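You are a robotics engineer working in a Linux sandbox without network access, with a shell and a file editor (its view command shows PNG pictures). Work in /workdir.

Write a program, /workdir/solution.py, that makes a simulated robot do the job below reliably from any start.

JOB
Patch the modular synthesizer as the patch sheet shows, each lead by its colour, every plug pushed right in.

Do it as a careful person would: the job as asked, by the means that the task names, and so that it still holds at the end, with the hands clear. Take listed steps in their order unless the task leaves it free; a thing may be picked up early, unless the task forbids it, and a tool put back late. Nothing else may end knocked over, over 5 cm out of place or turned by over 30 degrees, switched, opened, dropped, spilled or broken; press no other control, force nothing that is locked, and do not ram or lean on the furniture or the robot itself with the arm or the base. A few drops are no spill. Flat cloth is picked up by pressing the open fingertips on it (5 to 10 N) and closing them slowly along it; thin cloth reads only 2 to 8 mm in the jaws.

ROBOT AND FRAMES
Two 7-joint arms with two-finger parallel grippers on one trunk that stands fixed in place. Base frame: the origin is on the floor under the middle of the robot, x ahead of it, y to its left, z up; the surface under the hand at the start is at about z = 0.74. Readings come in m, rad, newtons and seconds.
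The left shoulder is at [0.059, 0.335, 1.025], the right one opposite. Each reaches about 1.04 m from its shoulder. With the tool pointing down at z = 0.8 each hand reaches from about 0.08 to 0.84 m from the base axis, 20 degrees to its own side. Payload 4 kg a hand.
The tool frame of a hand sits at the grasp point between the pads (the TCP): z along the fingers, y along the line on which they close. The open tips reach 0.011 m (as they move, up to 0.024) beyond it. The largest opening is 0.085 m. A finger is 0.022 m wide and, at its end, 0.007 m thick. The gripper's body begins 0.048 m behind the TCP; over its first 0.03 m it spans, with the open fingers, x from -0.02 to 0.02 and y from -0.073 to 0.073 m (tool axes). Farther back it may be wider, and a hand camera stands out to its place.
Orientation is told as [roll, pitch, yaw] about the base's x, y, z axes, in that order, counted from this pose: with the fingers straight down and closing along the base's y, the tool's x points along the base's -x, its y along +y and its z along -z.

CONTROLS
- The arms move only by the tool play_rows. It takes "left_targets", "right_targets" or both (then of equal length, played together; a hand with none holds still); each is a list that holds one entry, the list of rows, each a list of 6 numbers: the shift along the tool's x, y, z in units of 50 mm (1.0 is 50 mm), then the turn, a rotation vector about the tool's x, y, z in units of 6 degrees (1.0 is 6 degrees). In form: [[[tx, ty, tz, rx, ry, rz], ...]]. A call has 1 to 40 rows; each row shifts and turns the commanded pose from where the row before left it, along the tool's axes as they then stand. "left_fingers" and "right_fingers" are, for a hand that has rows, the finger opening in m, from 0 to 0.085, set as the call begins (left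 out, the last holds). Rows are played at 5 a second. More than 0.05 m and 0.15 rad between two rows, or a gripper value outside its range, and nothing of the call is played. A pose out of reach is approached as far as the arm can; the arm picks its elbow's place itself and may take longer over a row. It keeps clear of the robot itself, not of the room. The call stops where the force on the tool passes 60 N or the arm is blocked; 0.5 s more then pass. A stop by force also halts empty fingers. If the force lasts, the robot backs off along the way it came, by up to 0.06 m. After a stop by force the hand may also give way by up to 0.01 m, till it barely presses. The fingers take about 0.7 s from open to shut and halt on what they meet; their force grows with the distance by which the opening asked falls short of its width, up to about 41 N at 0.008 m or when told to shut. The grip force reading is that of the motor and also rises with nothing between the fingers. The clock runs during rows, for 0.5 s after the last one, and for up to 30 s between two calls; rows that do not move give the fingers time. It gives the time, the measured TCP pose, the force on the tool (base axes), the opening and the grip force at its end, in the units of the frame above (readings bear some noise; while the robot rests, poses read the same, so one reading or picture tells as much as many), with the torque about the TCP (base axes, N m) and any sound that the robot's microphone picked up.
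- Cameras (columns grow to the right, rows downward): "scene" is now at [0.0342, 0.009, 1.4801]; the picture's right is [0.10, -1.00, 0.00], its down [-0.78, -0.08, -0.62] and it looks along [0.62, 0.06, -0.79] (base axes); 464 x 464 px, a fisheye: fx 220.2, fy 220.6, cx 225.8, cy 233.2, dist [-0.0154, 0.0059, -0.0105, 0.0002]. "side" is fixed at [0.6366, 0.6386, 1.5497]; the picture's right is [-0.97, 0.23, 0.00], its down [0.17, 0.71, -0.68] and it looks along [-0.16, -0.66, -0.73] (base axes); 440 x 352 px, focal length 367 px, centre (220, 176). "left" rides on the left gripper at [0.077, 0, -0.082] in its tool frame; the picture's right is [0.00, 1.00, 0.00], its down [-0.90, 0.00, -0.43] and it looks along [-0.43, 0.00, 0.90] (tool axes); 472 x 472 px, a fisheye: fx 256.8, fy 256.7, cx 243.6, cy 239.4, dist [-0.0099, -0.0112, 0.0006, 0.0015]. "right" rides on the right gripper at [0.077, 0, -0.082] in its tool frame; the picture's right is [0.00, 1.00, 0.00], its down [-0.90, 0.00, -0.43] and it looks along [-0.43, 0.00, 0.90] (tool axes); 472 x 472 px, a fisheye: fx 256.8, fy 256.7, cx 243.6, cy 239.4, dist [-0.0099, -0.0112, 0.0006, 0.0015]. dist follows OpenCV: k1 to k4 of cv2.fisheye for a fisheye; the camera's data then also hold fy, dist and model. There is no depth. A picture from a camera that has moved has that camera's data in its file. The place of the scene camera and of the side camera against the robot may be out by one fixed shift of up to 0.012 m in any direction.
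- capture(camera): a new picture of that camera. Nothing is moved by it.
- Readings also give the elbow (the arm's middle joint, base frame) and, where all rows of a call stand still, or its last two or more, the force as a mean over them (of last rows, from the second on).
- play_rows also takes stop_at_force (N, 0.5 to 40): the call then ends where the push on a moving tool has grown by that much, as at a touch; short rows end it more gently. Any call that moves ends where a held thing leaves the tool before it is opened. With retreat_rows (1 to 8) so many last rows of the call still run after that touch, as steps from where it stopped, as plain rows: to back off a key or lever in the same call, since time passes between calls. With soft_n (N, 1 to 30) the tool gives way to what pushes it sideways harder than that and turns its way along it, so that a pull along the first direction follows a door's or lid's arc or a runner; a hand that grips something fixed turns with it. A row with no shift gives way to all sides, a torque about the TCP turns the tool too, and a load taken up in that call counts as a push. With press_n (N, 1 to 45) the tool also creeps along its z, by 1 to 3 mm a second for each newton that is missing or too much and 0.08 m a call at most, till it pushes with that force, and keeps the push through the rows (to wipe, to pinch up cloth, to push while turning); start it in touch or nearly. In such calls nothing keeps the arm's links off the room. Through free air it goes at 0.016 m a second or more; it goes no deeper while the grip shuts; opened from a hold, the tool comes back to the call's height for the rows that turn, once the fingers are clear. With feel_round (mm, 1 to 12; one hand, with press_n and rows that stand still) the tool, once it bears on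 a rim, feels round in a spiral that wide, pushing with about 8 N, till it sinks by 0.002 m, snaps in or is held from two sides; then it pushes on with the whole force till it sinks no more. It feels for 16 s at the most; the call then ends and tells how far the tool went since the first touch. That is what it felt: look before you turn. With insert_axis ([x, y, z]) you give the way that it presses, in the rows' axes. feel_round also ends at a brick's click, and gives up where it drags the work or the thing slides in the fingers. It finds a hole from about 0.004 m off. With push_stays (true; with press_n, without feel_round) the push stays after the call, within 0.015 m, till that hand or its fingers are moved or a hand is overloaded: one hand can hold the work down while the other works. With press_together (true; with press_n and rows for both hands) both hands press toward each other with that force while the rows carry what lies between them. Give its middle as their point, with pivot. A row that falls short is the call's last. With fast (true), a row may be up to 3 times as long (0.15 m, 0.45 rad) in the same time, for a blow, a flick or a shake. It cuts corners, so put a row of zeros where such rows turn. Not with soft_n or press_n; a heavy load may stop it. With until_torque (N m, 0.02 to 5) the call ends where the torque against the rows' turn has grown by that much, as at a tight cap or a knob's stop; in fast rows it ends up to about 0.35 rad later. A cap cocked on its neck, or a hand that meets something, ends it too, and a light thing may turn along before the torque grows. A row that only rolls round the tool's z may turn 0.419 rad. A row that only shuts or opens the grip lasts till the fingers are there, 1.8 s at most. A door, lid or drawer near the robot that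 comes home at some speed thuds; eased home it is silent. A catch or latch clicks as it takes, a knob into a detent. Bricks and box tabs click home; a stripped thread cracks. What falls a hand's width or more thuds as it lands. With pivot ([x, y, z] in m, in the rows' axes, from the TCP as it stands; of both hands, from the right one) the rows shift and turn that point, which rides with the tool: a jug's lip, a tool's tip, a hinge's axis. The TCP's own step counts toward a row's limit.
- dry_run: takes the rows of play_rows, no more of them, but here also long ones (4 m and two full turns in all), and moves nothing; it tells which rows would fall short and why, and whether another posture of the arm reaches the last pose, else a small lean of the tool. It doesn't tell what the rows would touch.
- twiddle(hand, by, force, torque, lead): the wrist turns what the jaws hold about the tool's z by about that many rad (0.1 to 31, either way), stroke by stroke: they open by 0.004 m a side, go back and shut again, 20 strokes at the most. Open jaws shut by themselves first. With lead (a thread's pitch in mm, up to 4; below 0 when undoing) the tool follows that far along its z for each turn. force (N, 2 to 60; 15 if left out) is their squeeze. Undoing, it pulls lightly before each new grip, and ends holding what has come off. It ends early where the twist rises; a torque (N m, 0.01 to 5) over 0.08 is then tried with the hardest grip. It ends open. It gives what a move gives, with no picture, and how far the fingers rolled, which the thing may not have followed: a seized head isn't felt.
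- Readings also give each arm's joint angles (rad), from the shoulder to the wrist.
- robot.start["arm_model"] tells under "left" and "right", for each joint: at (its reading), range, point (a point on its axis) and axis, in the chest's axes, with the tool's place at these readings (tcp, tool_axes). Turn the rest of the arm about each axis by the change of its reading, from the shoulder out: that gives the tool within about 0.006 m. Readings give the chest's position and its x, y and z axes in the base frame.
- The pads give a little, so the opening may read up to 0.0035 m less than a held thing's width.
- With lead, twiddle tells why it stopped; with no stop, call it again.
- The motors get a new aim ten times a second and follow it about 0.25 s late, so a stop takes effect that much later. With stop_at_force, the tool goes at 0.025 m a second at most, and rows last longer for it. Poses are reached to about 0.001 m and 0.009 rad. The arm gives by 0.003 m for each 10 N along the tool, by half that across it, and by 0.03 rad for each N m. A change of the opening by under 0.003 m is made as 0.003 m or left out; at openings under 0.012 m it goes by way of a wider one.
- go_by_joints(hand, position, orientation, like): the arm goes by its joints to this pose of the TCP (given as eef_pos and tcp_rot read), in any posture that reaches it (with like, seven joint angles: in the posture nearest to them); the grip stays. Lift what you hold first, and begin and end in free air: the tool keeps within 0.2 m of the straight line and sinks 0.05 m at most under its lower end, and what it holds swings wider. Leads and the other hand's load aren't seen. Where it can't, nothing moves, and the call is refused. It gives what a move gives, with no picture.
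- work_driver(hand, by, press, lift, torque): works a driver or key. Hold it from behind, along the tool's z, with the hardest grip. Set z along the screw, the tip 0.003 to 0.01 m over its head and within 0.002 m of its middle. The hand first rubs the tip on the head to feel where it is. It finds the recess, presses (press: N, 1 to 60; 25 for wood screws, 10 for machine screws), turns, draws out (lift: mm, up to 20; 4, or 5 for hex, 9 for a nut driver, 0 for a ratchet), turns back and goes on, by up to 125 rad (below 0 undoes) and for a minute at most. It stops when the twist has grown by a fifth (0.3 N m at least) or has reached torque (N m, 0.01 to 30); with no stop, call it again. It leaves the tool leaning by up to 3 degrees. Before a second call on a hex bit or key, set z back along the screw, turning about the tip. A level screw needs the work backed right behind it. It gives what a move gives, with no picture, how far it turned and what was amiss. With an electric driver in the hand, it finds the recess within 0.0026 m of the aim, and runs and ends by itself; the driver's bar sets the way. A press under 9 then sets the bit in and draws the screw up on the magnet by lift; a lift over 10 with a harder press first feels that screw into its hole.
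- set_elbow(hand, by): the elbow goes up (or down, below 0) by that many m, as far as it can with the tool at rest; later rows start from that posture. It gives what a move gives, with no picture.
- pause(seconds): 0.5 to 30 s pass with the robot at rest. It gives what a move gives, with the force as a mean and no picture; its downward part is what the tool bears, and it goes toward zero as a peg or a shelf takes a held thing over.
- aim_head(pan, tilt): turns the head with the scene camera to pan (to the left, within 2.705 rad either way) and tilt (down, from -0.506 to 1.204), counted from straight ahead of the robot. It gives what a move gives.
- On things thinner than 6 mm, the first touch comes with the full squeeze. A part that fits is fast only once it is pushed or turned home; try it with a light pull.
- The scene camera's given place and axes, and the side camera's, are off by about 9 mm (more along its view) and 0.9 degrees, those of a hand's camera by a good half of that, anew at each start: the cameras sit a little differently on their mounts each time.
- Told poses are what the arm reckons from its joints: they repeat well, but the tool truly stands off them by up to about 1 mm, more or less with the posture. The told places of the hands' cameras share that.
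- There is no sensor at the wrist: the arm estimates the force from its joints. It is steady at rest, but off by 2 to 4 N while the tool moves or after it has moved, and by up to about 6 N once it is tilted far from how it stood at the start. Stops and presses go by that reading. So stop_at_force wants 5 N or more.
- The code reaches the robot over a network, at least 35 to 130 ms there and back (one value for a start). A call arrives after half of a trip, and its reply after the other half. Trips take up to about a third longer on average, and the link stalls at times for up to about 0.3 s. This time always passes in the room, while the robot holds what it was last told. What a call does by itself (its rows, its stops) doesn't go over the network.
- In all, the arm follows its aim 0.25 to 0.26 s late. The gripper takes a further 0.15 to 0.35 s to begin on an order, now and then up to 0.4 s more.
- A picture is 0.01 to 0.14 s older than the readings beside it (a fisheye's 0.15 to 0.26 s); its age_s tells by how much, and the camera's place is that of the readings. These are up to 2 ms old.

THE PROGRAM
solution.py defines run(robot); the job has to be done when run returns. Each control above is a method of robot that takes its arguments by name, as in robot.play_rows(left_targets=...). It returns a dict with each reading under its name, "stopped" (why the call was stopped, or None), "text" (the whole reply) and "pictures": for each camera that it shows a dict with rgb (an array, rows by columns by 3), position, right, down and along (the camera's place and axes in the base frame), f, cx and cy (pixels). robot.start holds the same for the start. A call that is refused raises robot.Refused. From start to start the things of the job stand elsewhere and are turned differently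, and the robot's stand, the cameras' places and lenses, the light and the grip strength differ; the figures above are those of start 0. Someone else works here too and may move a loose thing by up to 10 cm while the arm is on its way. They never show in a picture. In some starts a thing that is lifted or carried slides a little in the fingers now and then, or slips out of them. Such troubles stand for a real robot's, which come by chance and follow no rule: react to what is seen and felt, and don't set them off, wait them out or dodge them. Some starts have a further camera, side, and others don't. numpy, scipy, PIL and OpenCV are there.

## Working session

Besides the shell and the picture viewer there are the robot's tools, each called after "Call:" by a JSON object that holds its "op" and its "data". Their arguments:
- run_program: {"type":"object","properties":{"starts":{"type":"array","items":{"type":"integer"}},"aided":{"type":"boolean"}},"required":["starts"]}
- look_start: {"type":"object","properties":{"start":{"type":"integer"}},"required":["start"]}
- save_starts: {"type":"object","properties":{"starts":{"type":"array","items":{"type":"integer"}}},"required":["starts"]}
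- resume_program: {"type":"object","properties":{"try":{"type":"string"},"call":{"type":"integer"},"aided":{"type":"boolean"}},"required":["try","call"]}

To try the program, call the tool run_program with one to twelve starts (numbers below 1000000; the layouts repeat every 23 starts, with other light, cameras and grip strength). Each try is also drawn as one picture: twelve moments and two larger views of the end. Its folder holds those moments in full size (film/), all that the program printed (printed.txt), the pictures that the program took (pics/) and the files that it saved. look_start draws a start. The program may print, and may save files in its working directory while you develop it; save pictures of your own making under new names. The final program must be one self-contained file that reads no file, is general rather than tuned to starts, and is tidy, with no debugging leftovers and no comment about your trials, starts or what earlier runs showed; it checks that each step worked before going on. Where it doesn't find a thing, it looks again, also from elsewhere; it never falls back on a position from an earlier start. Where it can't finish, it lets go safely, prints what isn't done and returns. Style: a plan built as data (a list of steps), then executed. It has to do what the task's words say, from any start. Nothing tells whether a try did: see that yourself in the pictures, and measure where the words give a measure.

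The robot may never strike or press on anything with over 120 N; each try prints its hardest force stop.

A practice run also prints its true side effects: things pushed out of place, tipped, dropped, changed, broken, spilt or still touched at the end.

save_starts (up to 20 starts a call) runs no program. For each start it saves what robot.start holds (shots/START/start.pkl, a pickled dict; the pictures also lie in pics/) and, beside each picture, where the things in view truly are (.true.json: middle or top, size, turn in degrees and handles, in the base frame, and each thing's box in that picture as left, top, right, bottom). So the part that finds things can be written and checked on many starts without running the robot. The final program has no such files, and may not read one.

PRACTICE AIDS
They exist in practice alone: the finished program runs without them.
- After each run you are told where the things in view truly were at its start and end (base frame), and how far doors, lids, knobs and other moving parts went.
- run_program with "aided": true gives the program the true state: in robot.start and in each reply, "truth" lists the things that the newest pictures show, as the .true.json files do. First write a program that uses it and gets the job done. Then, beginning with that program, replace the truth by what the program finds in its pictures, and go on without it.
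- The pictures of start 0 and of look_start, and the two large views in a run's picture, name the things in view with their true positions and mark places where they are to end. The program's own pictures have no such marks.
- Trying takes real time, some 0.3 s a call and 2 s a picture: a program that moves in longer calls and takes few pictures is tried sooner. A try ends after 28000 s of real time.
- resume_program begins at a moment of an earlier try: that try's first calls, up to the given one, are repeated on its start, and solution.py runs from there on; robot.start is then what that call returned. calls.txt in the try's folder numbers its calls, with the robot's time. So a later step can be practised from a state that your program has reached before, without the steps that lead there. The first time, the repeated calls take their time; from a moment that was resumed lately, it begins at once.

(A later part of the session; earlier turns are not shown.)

View /workdir/runs/033_start2300/film.png

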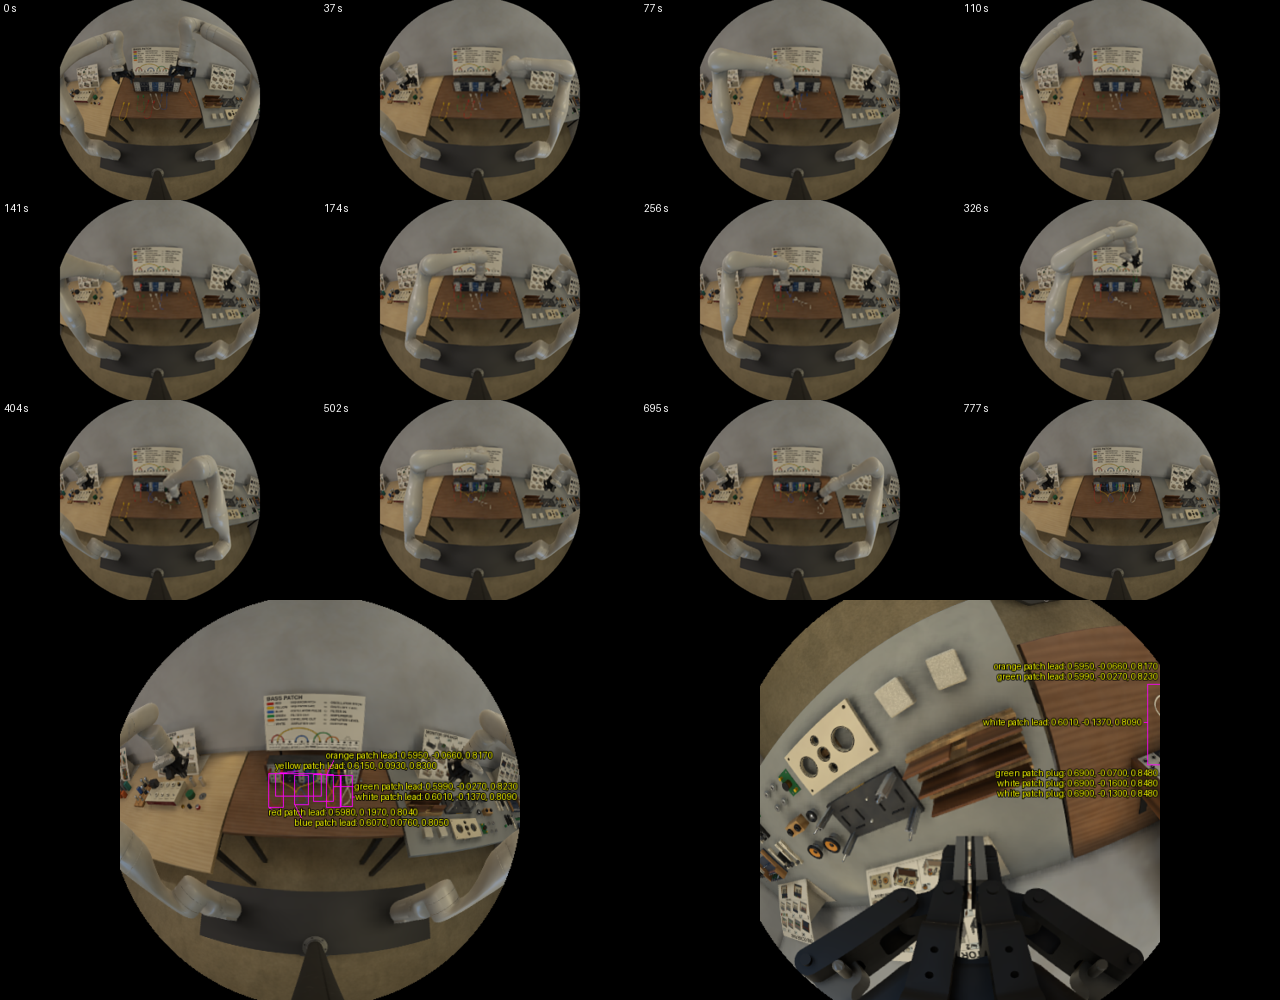

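```bash
cd /workdir && sed -n 420,980p solution.py
```

```text
    return x, np.array(overlaps)


# Probes for a quick comparison: along the plug, across it (both in mm), and whether its colour is due there.
PROBES = np.array([(s, t, 1) for s in (-10, -5, 0, 5, 10) for t in (-3.5, 3.5)]
                  + [(s, 0, 1.5) for s in (-16, -20, -24, -28, -32)]
                  + [(s, t, -1) for s in (-10, 0, 10) for t in (-10, 10)]
                  + [(s, t, -0.7) for s in (-24, -30) for t in (-7, 7)] + [(s, 0, -1.5) for s in (21, 25, 29)])


def quick_scores(sights, colour, places, axes):
    """How well plugs at these places, with their pins along these axes, agree with the sights."""
    total = 0.0
    for sight in sights:
        seen, weight = sight.evidence(colour)
        across = unit(np.cross(places - sight.view.pose.p, axes))
        points = places[:, None] + (axes[:, None] * PROBES[:, :1] + across[:, None] * PROBES[:, 1:2]) / 1000
        total = total + sight.view.sample(points, cv2.GaussianBlur((seen - 0.35) * weight, (0, 0), 0.8)) @ PROBES[:, 2]
    return total / len(sights) / PROBES[:, 2].clip(0).sum()


@dataclass
class Plug:
    pose: Pose
    overlap: float          # how well its outline fits what is seen, from 0 to 1
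    crowded: bool = False   # whether a cable lies right beside it
    crossed: bool = False   # whether its lead lies over or under another loose one


def thick_spots(sight, colour, near, radius):
    """Places on the table where the colour shows thicker than a cable."""
    points = patch_of_points([*near[:2], PLUG_HALF], (0, 1, 0), (1, 0, 0), radius, min(radius, 0.25), 0.001)
    seen, weight = (sight.view.sample(points, m) for m in sight.evidence(colour))
    fill = cv2.GaussianBlur(seen * weight, (0, 0), 4) / (cv2.GaussianBlur(weight, (0, 0), 4) + 0.1)
    spots = []
    while len(spots) < 6 and fill.max() > 0.45:
        row, col = np.unravel_index(fill.argmax(), fill.shape)
        spots.append(points[row, col])
        cv2.circle(fill, (int(col), int(row)), 16, 0, -1)
    return spots


def fit_plug(sights, colour, spot):
    """The plug that the first sight shows over this spot of the table; one sight alone takes it to lie flat."""
    eye, stereo = sights[0].view.pose.p, len(sights) > 1
    heights = np.arange(PLUG_HALF, 0.11, 0.004) if stereo else [PLUG_HALF]
    pitches = (0, -20, 20, -40, 40, 60, 80) if stereo else (0,)
    guesses = np.array([[*(spot + (eye - spot) * (z - spot[2]) / (eye[2] - spot[2])), yaw, pitch]
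                        for z in heights for pitch in pitches for yaw in range(-180, 180, 12)
                        if z >= PLUG_HALF + 0.02 * abs(np.sin(np.radians(pitch))) - 0.005])
    axes = Rotation.from_euler("zy", guesses[:, 3:5] * [-1, -1], degrees=True).as_matrix()[:, 0]
    scores = quick_scores(sights, colour, guesses[:, :3], axes) - 0.3 * guesses[:, 2]
    first = scores.argmax()
    second = np.where(axes @ axes[first] < 0, scores, -1).argmax()

    def pose_of(x):
        return plug_pose(x[:3] / 1000, *x[3:6])

    def prior(x):
        off = np.array([(x[2] - 1000 * PLUG_HALF) / 1.0, x[4] / 3, x[5] / 6])
        return np.sign(off) * np.sqrt(np.log1p(off * off)) if stereo else 10 * off

    found = []
    for k in (first, second):
        if scores[k] > scores[first] - 0.15:
            x, overlaps = fit_outline(sights, colour, pose_of, [*1000 * guesses[k, :3], *guesses[k, 3:], 0], prior)
            found.append(Plug(pose_of(x), np.nan_to_num(overlaps, nan=0.6).min() if np.isfinite(overlaps[0]) else 0.0))
    return max(found, key=lambda plug: plug.overlap)


def distinct(plugs, apart):
    """The plugs that fit well enough, the best first, without those seen twice."""
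    kept = []
    for plug in sorted(plugs, key=lambda plug: -plug.overlap):
        if plug.overlap > 0.58 and all(np.linalg.norm(plug.pose.p - other.pose.p) > apart for other in kept):
            kept.append(plug)
    return kept


def find_plugs(sights, colour, near=(-0.15, 0.0), radius=0.5):
    """The plugs of a colour round a place on the table, the best seen first."""
    plugs = []
    for first, sight in enumerate(sights):
        for spot in thick_spots(sight, colour, near, radius):
            if all(np.linalg.norm(sight.view.at_height(sight.view.project(plug.pose.p), PLUG_HALF) - spot) > 0.02
                   for plug in plugs if plug.overlap > 0.75):
                plugs.append(fit_plug(sights[first:] + sights[:first], colour, spot))
    return distinct(plugs, 0.011)


def crosses(sight, colour, others):
    """Whether a lead is seen to touch any of the others."""
    def body(colour):
        _, labels, stats, _ = cv2.connectedComponentsWithStats(np.uint8(sight.maps[colour] * sight.clear > 0.6))
        return (labels > 0) & (stats[labels, cv2.CC_STAT_AREA] > 120)

    near = cv2.dilate(np.uint8(body(colour)), np.ones((7, 7))) > 0
    return any((near & body(other)).any() for other in others if other != colour)


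def settled(plug, sights, crossed):
    """The plug as it is to be gripped: on the table, and flat, if it is nearly so; with a note of cables beside it."""
    (x, y, z), yaw, pitch = plug.pose.p, yaw_of(plug.pose.R[:, 0]), pitch_of(plug.pose)
    pitch = 0.0 if z < (0.0075 if pitch > 5 else 0.013) else pitch + 2 * np.sign(pitch)
    resting = -(np.vstack([*PLUG_PARTS[:2], PIN]) @ turn("y", pitch)[2]).min()
    zone = patch_of_points((-0.003, 0, 0), (0, 1, 0), (1, 0, 0), 0.021, 0.01, 0.001)
    zone = plug_pose([x, y, 0.002], yaw)(zone[:, np.abs(zone[0, :, 1]) > 0.0115])
    seen = np.min([sight.view.sample(zone, sight.any_lead) for sight in sights], 0)
    pose = plug_pose([x, y, resting if z < resting + 0.007 else z - 0.002], yaw, pitch)
    return Plug(pose, plug.overlap, (seen > 0.5).sum() > 8, crossed)


def clear_stretches(sights, colour, y):
    """Where round y a lead's cable lies on the table with nothing beside or over it, as (quality, pose along it)."""
    step, found = 0.0015, []
    points = patch_of_points((-0.15, y, CABLE), (0, 1, 0), (1, 0, 0), 0.25, 0.14, step)
    own = np.min([cv2.dilate(sight.view.sample(points, sight.maps[colour] * sight.clear), np.ones((3, 3)))
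                  for sight in sights], 0)
    busy = np.mean([sight.view.sample(points, sight.any_lead * sight.clear) for sight in sights], 0)
    offsets = patch_of_points((0, 0), (0, 1), (1, 0), 0.027, 0.027, step)
    for yaw in range(-90, 90, 15):
        along, across = np.abs(np.moveaxis(offsets @ turn("z", yaw)[:2, :2], -1, 0))
        line = np.float32((along < 0.014) & (across < 0.001))
        sides = np.float32((along < 0.014) & (0.0055 < across) & (across < 0.022))
        quality = (cv2.filter2D(ramp(own, 0.1, 0.5), -1, line / line.sum())
                   - 5 * cv2.filter2D(busy, -1, sides / sides.sum()))
        quality = cv2.GaussianBlur(quality, (0, 0), 1)
        peaks = (quality > 0.4) & (quality == cv2.dilate(quality, np.ones((7, 7))))
        found += [(value, plug_pose(place, yaw)) for value, place in zip(quality[peaks], points[peaks])]
    return found


# Rows of points across a plug, where its colour shows when it is held and when it is seated.
HELD_SPOTS = np.array([[(x, y, 0.002) for y in (-0.001, 0, 0.001)] for x in np.linspace(-0.028, -0.014, 8)])
SEATED_SPOTS = np.array([[(x, y, 0.002) for y in (-0.0015, 0, 0.0015)] for x in np.linspace(-0.028, 0.004, 16)])


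def share_of(view, colour, rows):
    """The share of the rows of points in which a view shows a colour."""
    rgb, tints = view.sample(rows), np.array([*TINTS.values(), WHITE_TINT, *GROUND_TINTS])
    nearest = np.linalg.norm(chroma(rgb)[..., None, :] - tints, axis=-1).argmin(-1)
    return (nearest == COLOURS.index(colour)).any(1).mean()

# ---------------------------------------------------------------- the hand's shape and what it must not touch

def hand_boxes(opening):
    """Boxes round the gripper and the wrist in the tool frame, as spans along x, y and z."""
    w, tip = opening / 2, FINGER_TIP - 0.0125 * (opening / 0.085) ** 2.5
    side = [((-0.011, 0.011), (w, w + 0.0075), (tip - 0.04, tip)),
            ((-0.011, 0.011), (w, w + 0.014), (tip - 0.04, tip - 0.005)),
            ((-0.02, 0.02), (w, w + 0.024), (tip - 0.05, tip - 0.036)),
            ((-0.02, 0.02), (0.0, 0.046 + 0.6 * w), (-0.05, tip - 0.048))]
    return np.array(side + [(x, (-y[1], -y[0]), z) for x, y, z in side] + [
        ((-0.022, 0.022), (-0.07, 0.07), (-0.1, -0.045)), ((-0.042, 0.042), (-0.042, 0.042), (-0.35, -0.08)),
        ((-0.06, 0.0), (-0.03, 0.03), (-0.127, -0.081)), ((0.04, 0.102), (-0.025, 0.025), (-0.122, -0.078)),
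        ((0.0, 0.082), (-0.062, 0.062), (-0.192, -0.138))])


def fill_outline(mask, view, points, margin=2):
    hull = cv2.convexHull(np.round(view.project(points)).astype(np.int32))
    cv2.fillConvexPoly(mask, hull, 0)
    cv2.polylines(mask, [hull], True, 0, 2 * margin + 1)


def table_edges(tints, ys):
    """How far the table reaches to the right and to the left, from the tints of pixels at these values of y."""
    middle = tints[np.abs(ys) < PANEL_HALF + 0.1]
    wood = np.linalg.norm(tints - (np.median(middle, 0) if len(middle) else GROUND_TINTS[0]), axis=-1) < 0.16
    strips = np.linspace(-0.6, 0.6, 121)
    (seen, _), (wooden, _) = np.histogram(ys, strips), np.histogram(ys[wood], strips)
    other = strips[:-1][(seen > 60) & (wooden < 0.25 * seen)]
    return (other[other < -PANEL_HALF - 0.1].max(initial=-0.6) + 0.015,
            other[other > PANEL_HALF + 0.1].min(initial=0.6) - 0.005)


def sight_of(view, tool, opening, jacks):
    """A hand camera's sight of the table, leaving out the fingers, the case, seated plugs and the lens's rim."""
    rows, cols = np.indices(view.rgb.shape[:2])
    pixels, maps = np.stack([cols, rows], -1), colour_maps(view.rgb)
    x, y, _ = np.moveaxis(view.at_height(pixels, PLUG_HALF), -1, 0)
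    clear = (((x < 0) | (np.abs(y) > PANEL_HALF + 0.03)) & (x < 0.12) & (x > -0.42)
             & (np.linalg.norm((pixels - view.lens["c"]) / view.lens["f"], axis=-1) < 1.0)).astype(np.float32)
    for side in (-PANEL_HALF, PANEL_HALF):
        fill_outline(clear, view, corners((0, CASE_DEPTH), (0.8 * side, side), (0, PANEL_TOP)))
    for box in hand_boxes(opening)[:9]:
        fill_outline(clear, view, tool(corners(*box)))
    for jack in jacks:
        fill_outline(clear, view, seated_points([jack]))
    bare = (clear > 0) & (x > -0.25) & (np.max([maps[colour] for colour in TINTS], 0) < 0.3)
    right, left = table_edges(chroma(view.rgb[bare]), y[bare])
    return Sight(view, maps, clear * (right < y) * (y < left))


def grid(*spans, step=0.01):
    return corners(*[np.linspace(low, high, 1 + int(np.ceil((high - low) / step))) for low, high in spans])


CASE_POINTS = np.vstack([
    grid((0, 0), (-PANEL_HALF, PANEL_HALF), (0, PANEL_TOP)),
    grid((-0.012, -0.012), (-0.22, 0.22), (0.018, 0.062)),                          # the knobs
    grid((0, CASE_DEPTH), (-PANEL_HALF, PANEL_HALF), (PANEL_TOP, PANEL_TOP)),
    *[grid((0, CASE_DEPTH), (side, side), (0, PANEL_TOP)) for side in (-PANEL_HALF, PANEL_HALF)],
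    *patch_of_points(SHEET_FOOT + 0.145 * SHEET_UP - [0.01, 0, 0], (0, 1, 0), SHEET_UP, 0.25, 0.15, 0.02)])


def seated_points(jacks):
    """Points on the skin of the plugs that sit in these jacks."""
    skin = corners((-0.002, -0.014, -0.026, -0.037), (-PLUG_HALF, PLUG_HALF), (-PLUG_HALF, PLUG_HALF))
    return np.vstack([np.zeros((0, 3))] + [jack_place(jack) + skin for jack in jacks])


def clearance(tool, opening, points):
    """The least distance between the hand and any of the points."""
    local = tool.inverse()(points)
    local = local[(np.abs(local[:, :2]).max(1) < 0.15) & (local[:, 2] < 0.07)][:, None]
    boxes = hand_boxes(opening)
    gaps = np.maximum(np.maximum(boxes[..., 0] - local, local - boxes[..., 1]), 0)
    return np.linalg.norm(gaps, axis=-1).min(initial=0.04)


def lowest(tool, opening):
    """The height of the hand's lowest corner."""
    return tool.p[2] + (hand_boxes(opening) * tool.R[2][:, None]).min(-1).sum(-1).min()


# ---------------------------------------------------------------- driving an arm

class Trouble(Exception):
    """A step did not work out."""


class Missed(Trouble):
    """The jaws found no plug where one was expected."""


class Hand:
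    """One arm with its camera.  Poses are in the bench frame as this arm reckons it."""

    def __init__(self, rig, name, bench):
        self.rig, self.name, self.bench = rig, name, bench
        self.side = 1 if name == "left" else -1
        self.mount = pose_from(np.zeros(6))

    def reading(self, what):
        return self.rig.last[f"{self.name}_{what}"]

    @property
    def opening(self):
        return self.reading("gripper_width")

    @property
    def empty(self):
        """Whether the jaws have shut on nothing."""
        return self.opening < SHUT + 0.0007

    @property
    def holds_plug(self):
        """Whether the jaws are as wide as a plug, across its faces or its edges."""
        return 0.0105 < self.opening < 0.0176

    @property
    def pose(self):
        axes = Rotation.from_euler("xyz", self.reading("tcp_rot")).as_matrix() @ FINGERS_DOWN
        return self.bench.inverse() @ Pose(np.array(self.reading("eef_pos"), float), axes)

    @property
    def shoulder(self):
        return self.bench.inverse()(SHOULDER * [1, self.side, 1])

    def strain(self, pose):
        """How far the wrist would be too far from the shoulder (above 0) or too near it (below 0)."""
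        x, y, rise = pose([0, 0, -WRIST]) - self.shoulder
        out = np.hypot(x, y)
        return out - np.clip(out, 0.25 + 0.17 * max(rise, 0), np.sqrt(max(REACH ** 2 - rise ** 2, 0)))

    def reaches(self, *poses):
        return not any(self.strain(pose) for pose in poses)

    def within_reach(self, pose):
        """The pose, shifted toward or away from the shoulder as far as need be."""
        return pose.shifted(-self.strain(pose) * unit((pose([0, 0, -WRIST]) - self.shoulder) * [1, 1, 0]))

    def stretched(self, pose):
        """A pose high over the table, leaned away from the shoulder so as to reach it and to spare the wrist."""
        bend = pose(BEND)
        axis = np.cross(unit((bend - self.shoulder) * [1, 1, 0]), [0, 0, 1])
        for angle in np.arange(0, 41, 5) * ramp(pose.p[2], 0.2, 0.3):
            lean = Rotation.from_rotvec(angle * axis, degrees=True).as_matrix()
            leaned = Pose(bend + lean @ (pose.p - bend), lean @ pose.R)
            if self.strain(leaned) <= 0 and leaned.R[2, 2] > -0.97:
                break
        return leaned

    def go(self, *path, step=0.04, still=1, fingers=None, **options):
        """Move along straight lines through the poses, by step a row.  Gives the reply."""
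        rows, at = [], self.pose
        for goal in path:
            spin = Rotation.from_matrix(at.R.T @ goal.R).as_rotvec()
            count = int(np.ceil(max(np.linalg.norm(goal.p - at.p) / step, np.linalg.norm(spin) / 0.13, 1)))
            for k in range(count):
                axes = at.R @ Rotation.from_rotvec(spin * k / count).as_matrix()
                rows.append([*(goal.p - at.p) @ axes / count / 0.05, *np.degrees(spin) / count / 6])
            at = goal
        rows = np.array(rows + [[0] * 6] * still, float).tolist()
        if fingers is not None:
            options[f"{self.name}_fingers"] = fingers
        for first in range(0, len(rows), 40):
            reply = self.rig.call("play_rows", **{f"{self.name}_targets": [rows[first:first + 40]]}, **options)
            if reply["stopped"]:
                break
        return reply

    def travel(self, *path, **options):
        """Move through free air and make sure of arriving.  High over the table it is enough to come near."""
        stopped, slack = self.go(*path, **options)["stopped"], 0.01 + 0.05 * ramp(path[-1].p[2], 0.22, 0.3)
        if not stopped and np.linalg.norm(self.pose.p - path[-1].p) > slack / 2:
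            stopped = self.go(path[-1], step=0.01)["stopped"]
        if stopped or np.linalg.norm(self.pose.p - path[-1].p) > slack:
            raise Trouble(f"the {self.name} hand did not get where it was sent: {stopped or 'out of reach'}")

    def settle(self, goal):
        """Take out what is left of the last move's error."""
        for _ in range(2):
            miss = goal.inverse() @ self.pose
            if np.linalg.norm(miss.p) < 0.0006 and Rotation.from_matrix(miss.R).magnitude() < 0.008:
                break
            self.go(goal)

    def grip(self, opening):
        self.go(fingers=opening, still=4)

    def capture(self):
        return View.of(self.rig.call("capture", camera=self.name)["pictures"][self.name])

    def in_bench(self, view):
        return view.placed(self.bench.inverse() @ view.pose @ self.mount)

    def look(self, jacks=()):
        view = self.in_bench(self.capture())
        return sight_of(view, self.pose, self.opening, jacks)

    @property
    def cramped(self):
        """Whether the arm has drifted far from its resting posture."""
        angles = self.reading("joint angles")
        return abs(angles[2] - REST_JOINTS[2]) > 1.1 or abs(angles[4]) > 3.0

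    def rest(self, by_joints=False):
        """Go aside, clear of the work.  By joints, the arm also takes the posture that lets it head to either side."""
        for swing in (25, 0, 50, -25):
            place = SHOULDER * [1, self.side, 1] + 0.47 * heading(swing * self.side) + [0, 0, 0.025]
            pose = self.bench.inverse() @ Pose(place, tool_axes(12, swing * self.side))
            if np.linalg.norm(CASE_POINTS - pose.p, axis=1).min() < 0.25:
                continue
            if not by_joints:
                return self.travel(pose, still=0)
            try:
                return self.rig.call("go_by_joints", hand=self.name, position=place.tolist(),
                                     orientation=np.radians([0, -12, swing * self.side]).tolist(),
                                     like=(REST_JOINTS - np.radians(swing) * np.eye(7)[0]).tolist())
            except Trouble as trouble:
                print(trouble)
        raise Trouble(f"the {self.name} arm finds no way to its resting place")


class Rig:
    """The robot with its latest readings."""

    def __init__(self, robot):
        self.robot, self.last, self.sounds = robot, dict(robot.start), []

    def call(self, control, **arguments):
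        try:
            reply = getattr(self.robot, control)(**arguments)
        except self.robot.Refused as refusal:
            raise Trouble(f"{control} was refused: {refusal}") from refusal
        self.last.update(reply)
        self.sounds.append(str(reply.get("heard")))
        return reply

    def heard(self, sound):
        return any(sound in heard for heard in self.sounds)

    def forget(self, sound):
        self.sounds = [heard.replace(sound, "") for heard in self.sounds]



# ---------------------------------------------------------------- choosing grasps

def tool_at(x, y, z, tilt, yaw=0.0):
    return Pose(np.array([x, y, z], float), tool_axes(tilt, yaw))


def grip_on_plug(lean):
    """The tool's pose in a plug's frame: leaning forward over it, the fingers just short of its front."""
    sin, cos = np.sin(np.radians(lean)), np.cos(np.radians(lean))
    return tool_at(BODY_HALF - 0.003 - FINGER_TIP * sin - 0.011 * cos, 0, FINGER_TIP * cos + 0.011 * sin - 0.005, lean)


def seat(jack):
    return plug_pose(jack_place(jack) - [BODY_HALF + JACK_NUT, 0, 0], 0.0)


def backed(tool, by):
    return tool.shifted(-by * tool.R[:, 2])


def raised(tool, height=HOVER_Z):
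    """The tool drawn back along its fingers to the height where it is free to move."""
    return backed(tool, max(0.0, height - tool.p[2]) / max(-tool.R[2, 2], 0.5))


def room_for(tool, opening, obstacles):
    """The least distance between the hand and the obstacles on its way down to a pose, and as it grips there."""
    return min(clearance(tool, 2 * PLUG_HALF, obstacles),
               *(clearance(Pose(p, tool.R), opening, obstacles) for p in np.linspace(tool.p, raised(tool).p, 6)))


@dataclass
class Grasp:
    hand: Hand
    tool: Pose
    held: Pose      # the plug in the tool frame
    opening: float
    cost: float


def best_grasp(hand, plug, jack, obstacles, fussy=0):
    """The best grasp of a plug that is free of the obstacles and can bring it to the jack, or None.

    The jaws may close askew, turning the plug their way.  Where a cable lies beside the plug, they stay above it."""
    yaw, pitch, best = yaw_of(plug.pose.R[:, 0]), pitch_of(plug.pose), None
    floor, ideal = (0.0045, 16) if plug.crowded else (0.001, 22)
    angles = product((10, 16, 22, 28, 34, 42, 50), (0, 12, -12, 24, -24), (0, 20, -20, 40, -40))
    options = sorted((abs(lean - ideal) / 10 + abs(roll) / 6 + abs(skew) / 15
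                      + (yaw + skew) ** 2 * (1 + 2 * fussy) / 6000, lean, roll, skew)
                     for lean, roll, skew in angles if abs(yaw + skew) < 100)
    for cost, lean, roll, skew in options:
        if best and best.cost < cost:
            break
        frame = plug_pose(plug.pose.p, yaw + skew, pitch, roll)
        tool, opening = frame @ grip_on_plug(lean), GRASP_OPENING + 2 * BODY_HALF * np.sin(np.radians(abs(skew)))
        short = max(0.0, floor - lowest(tool, 0.015))
        tool = tool.shifted([0, 0, short])
        held = tool.inverse() @ frame
        held.p[1] = 0
        at_jack = raised(seat(jack) @ held.inverse())
        if short > 0.0045 or tool.R[2, 2] > -0.6 or not hand.reaches(tool, raised(tool), at_jack):
            continue
        room = room_for(tool, opening, obstacles)
        cost += 100 * max(0.0, 0.012 - room)
        if room > 0.004 and (best is None or cost < best.cost):
            best = Grasp(hand, tool, held, opening, cost)
    return best


def best_pinch(hand, stretches, loops, obstacles):
    """The best grasp of a lead on one of these stretches (quality, pose along it), or None."""
    grasps = []
    for (quality, pose), lean in product(stretches, (0, 12, 25)):
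        yaw = (yaw_of(pose.R[:, 0]) + 90) % 180 - 90
        tool = backed(tool_at(*pose.p[:2], 0.0, lean, yaw), FINGER_TIP)
        tool = tool.shifted([0, 0, -lowest(tool, 0.0)])
        if hand.reaches(tool, raised(tool)) and room_for(tool, GRASP_OPENING, obstacles) > 0.006:
            cost = 2 * cover(pose.p, loops) - 3 * quality + 6 * pose.p[0] + abs(yaw) / 300 + lean / 25
            grasps.append(Grasp(hand, tool, tool.inverse() @ plug_pose([*pose.p[:2], CABLE], yaw), GRASP_OPENING, cost))
    return min(grasps, key=lambda grasp: grasp.cost, default=None)


# ---------------------------------------------------------------- planning
#
# A patched lead stands out from the panel as a stiff loop, and a plug that is lifted from under
# a loop may hook it.  So the leads go in such an order that few lie under a loop at their turn,
# and those that do are first towed out by their cables and laid on a free lane of the table.

@dataclass
class Step:
    action: str             # "begin" seats a lead's first plug, "finish" its second; "inspect" checks them all
    colour: str = None


@dataclass
class Way:
    """How a lead's first plug goes in, and where its second plug then lies."""
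    cost: float
    plug: Plug
    jack: int
    landing: np.ndarray
    lift: bool              # whether the second plug is lifted and laid there, or just left to trail


@dataclass
class Lane:
    """Where a towed lead is laid out: the y of its plugs and of its middle."""
    cost: float
    y: float
    middle: float


def cover(place, spans):
    """How much the cables that hang between these pairs of y are in the way of a place on the table."""
    gaps = (max(min(span) - place[1], place[1] - max(span)) for span in spans)
    return sum(ramp(gap, 0.055, 0.015) for gap in gaps) * ramp(place[0], -0.26, -0.2)


def serves(hand, place, jack):
    """Whether a hand can take a plug from a place on the table to a jack."""
    return any(hand.reaches(plug_pose([*place[:2], PLUG_HALF], 0.0) @ grip, raised(seat(jack) @ grip))
               for grip in (grip_on_plug(22), grip_on_plug(42)))


@cache
def dangles(hand, x, y):
    """Whether a hand can hold a lead so that its other plug hangs over a place on the table."""
    return abs(hand.strain(hand.stretched(plug_pose([x + HANG_X, y, HANG_Z], 0.0) @ grip_on_plug(22)))) < 0.02


class Planner:
    def __init__(self, patch, places, hands):
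        self.patch, self.places, self.hands = patch, places, hands
        self.served = cache(lambda x, y, jack: any(serves(hand, (x, y), jack) for hand in hands))

    def spans(self, colours):
        return [[jack_y(jack) for jack in self.patch[colour]] for colour in colours]

    def clutter(self, colour, before):
        """Points of the table under the other loose leads, and one far from it."""
        return np.array([plug.pose([x, 0, 0])[:2] for other in set(self.patch) - {colour, *before}
                         for plug in self.places[other] for x in np.arange(0.02, -0.16, -0.02)] + [[1, 0]])

    def ways(self, colour, plugs, before):
        """The ways to begin a lead with one of its loose plugs, after the leads before; the best first."""
        loops, clutter, ways = self.spans(before), self.clutter(colour, before), []
        for plug, (jack, last) in product(plugs, permutations(self.patch[colour])):
            y, options, lifting = jack_y(jack), [], 2.0 + bool(before)
            for trailing in (other.pose.p for other in plugs if other is not plug):
                off = trailing[1] - y
                twisted = (plug.pose.p[1] - trailing[1]) * off > 0
                cramped = ramp(trailing[0], -0.085, -0.045) * ramp(abs(trailing[1]), 0.30, 0.26)
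                cost = (2 * twisted + 5 * plug.crossed + 4 * cramped
                        + 15 * max(0.0, abs(off) - 0.22) + 4 * ramp(abs(off), 0.11, 0.05))
                options.append(((trailing[0] + 0.01, y + np.clip(off, -0.21, 0.21)), False, cost))
                lifting += 3 * cover(trailing, loops)
            for x, off in product((-0.1, -0.14), (0.08, -0.08, 0.11, -0.11, 0.14, -0.14)):
                nearest = np.linalg.norm(clutter - [x, y + off], axis=1).min()
                options.append(((x, y + off), True, lifting + 3 * ramp(nearest, 0.05, 0.015) + 9 * (y + off > 0.33)
                                + 0.3 * (abs(off) < 0.1) + 0.2 * (x < -0.12)
                                + 9 * (not any(dangles(hand, x, y + off) for hand in self.hands))))
            for landing, lift, cost in options:
                cost += (6 * cover(plug.pose.p, loops) + 8 * cover(landing, loops)
                         + 0.4 * sum((end - y) * (end - landing[1]) < 0 for span in loops for end in span)
                         + 20 * (not self.served(*landing, last)) + 20 * (not self.served(*plug.pose.p[:2], jack)))
                ways.append(Way(float(cost), plug, jack, np.array([*landing, PLUG_HALF]), lift))
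        return sorted(ways, key=lambda way: way.cost)

    def lane(self, colour, before, hands):
        """The best lane for a lead that one of the hands tows.  Its cost includes the way to begin from there."""
        loops, clutter, lanes = self.spans(before), self.clutter(colour, before), []
        for y, off in product(np.arange(-0.32, 0.29, 0.02), (-0.08, 0.08)):
            places = np.linspace([-0.09, y], [-0.2, y + off], 4)
```

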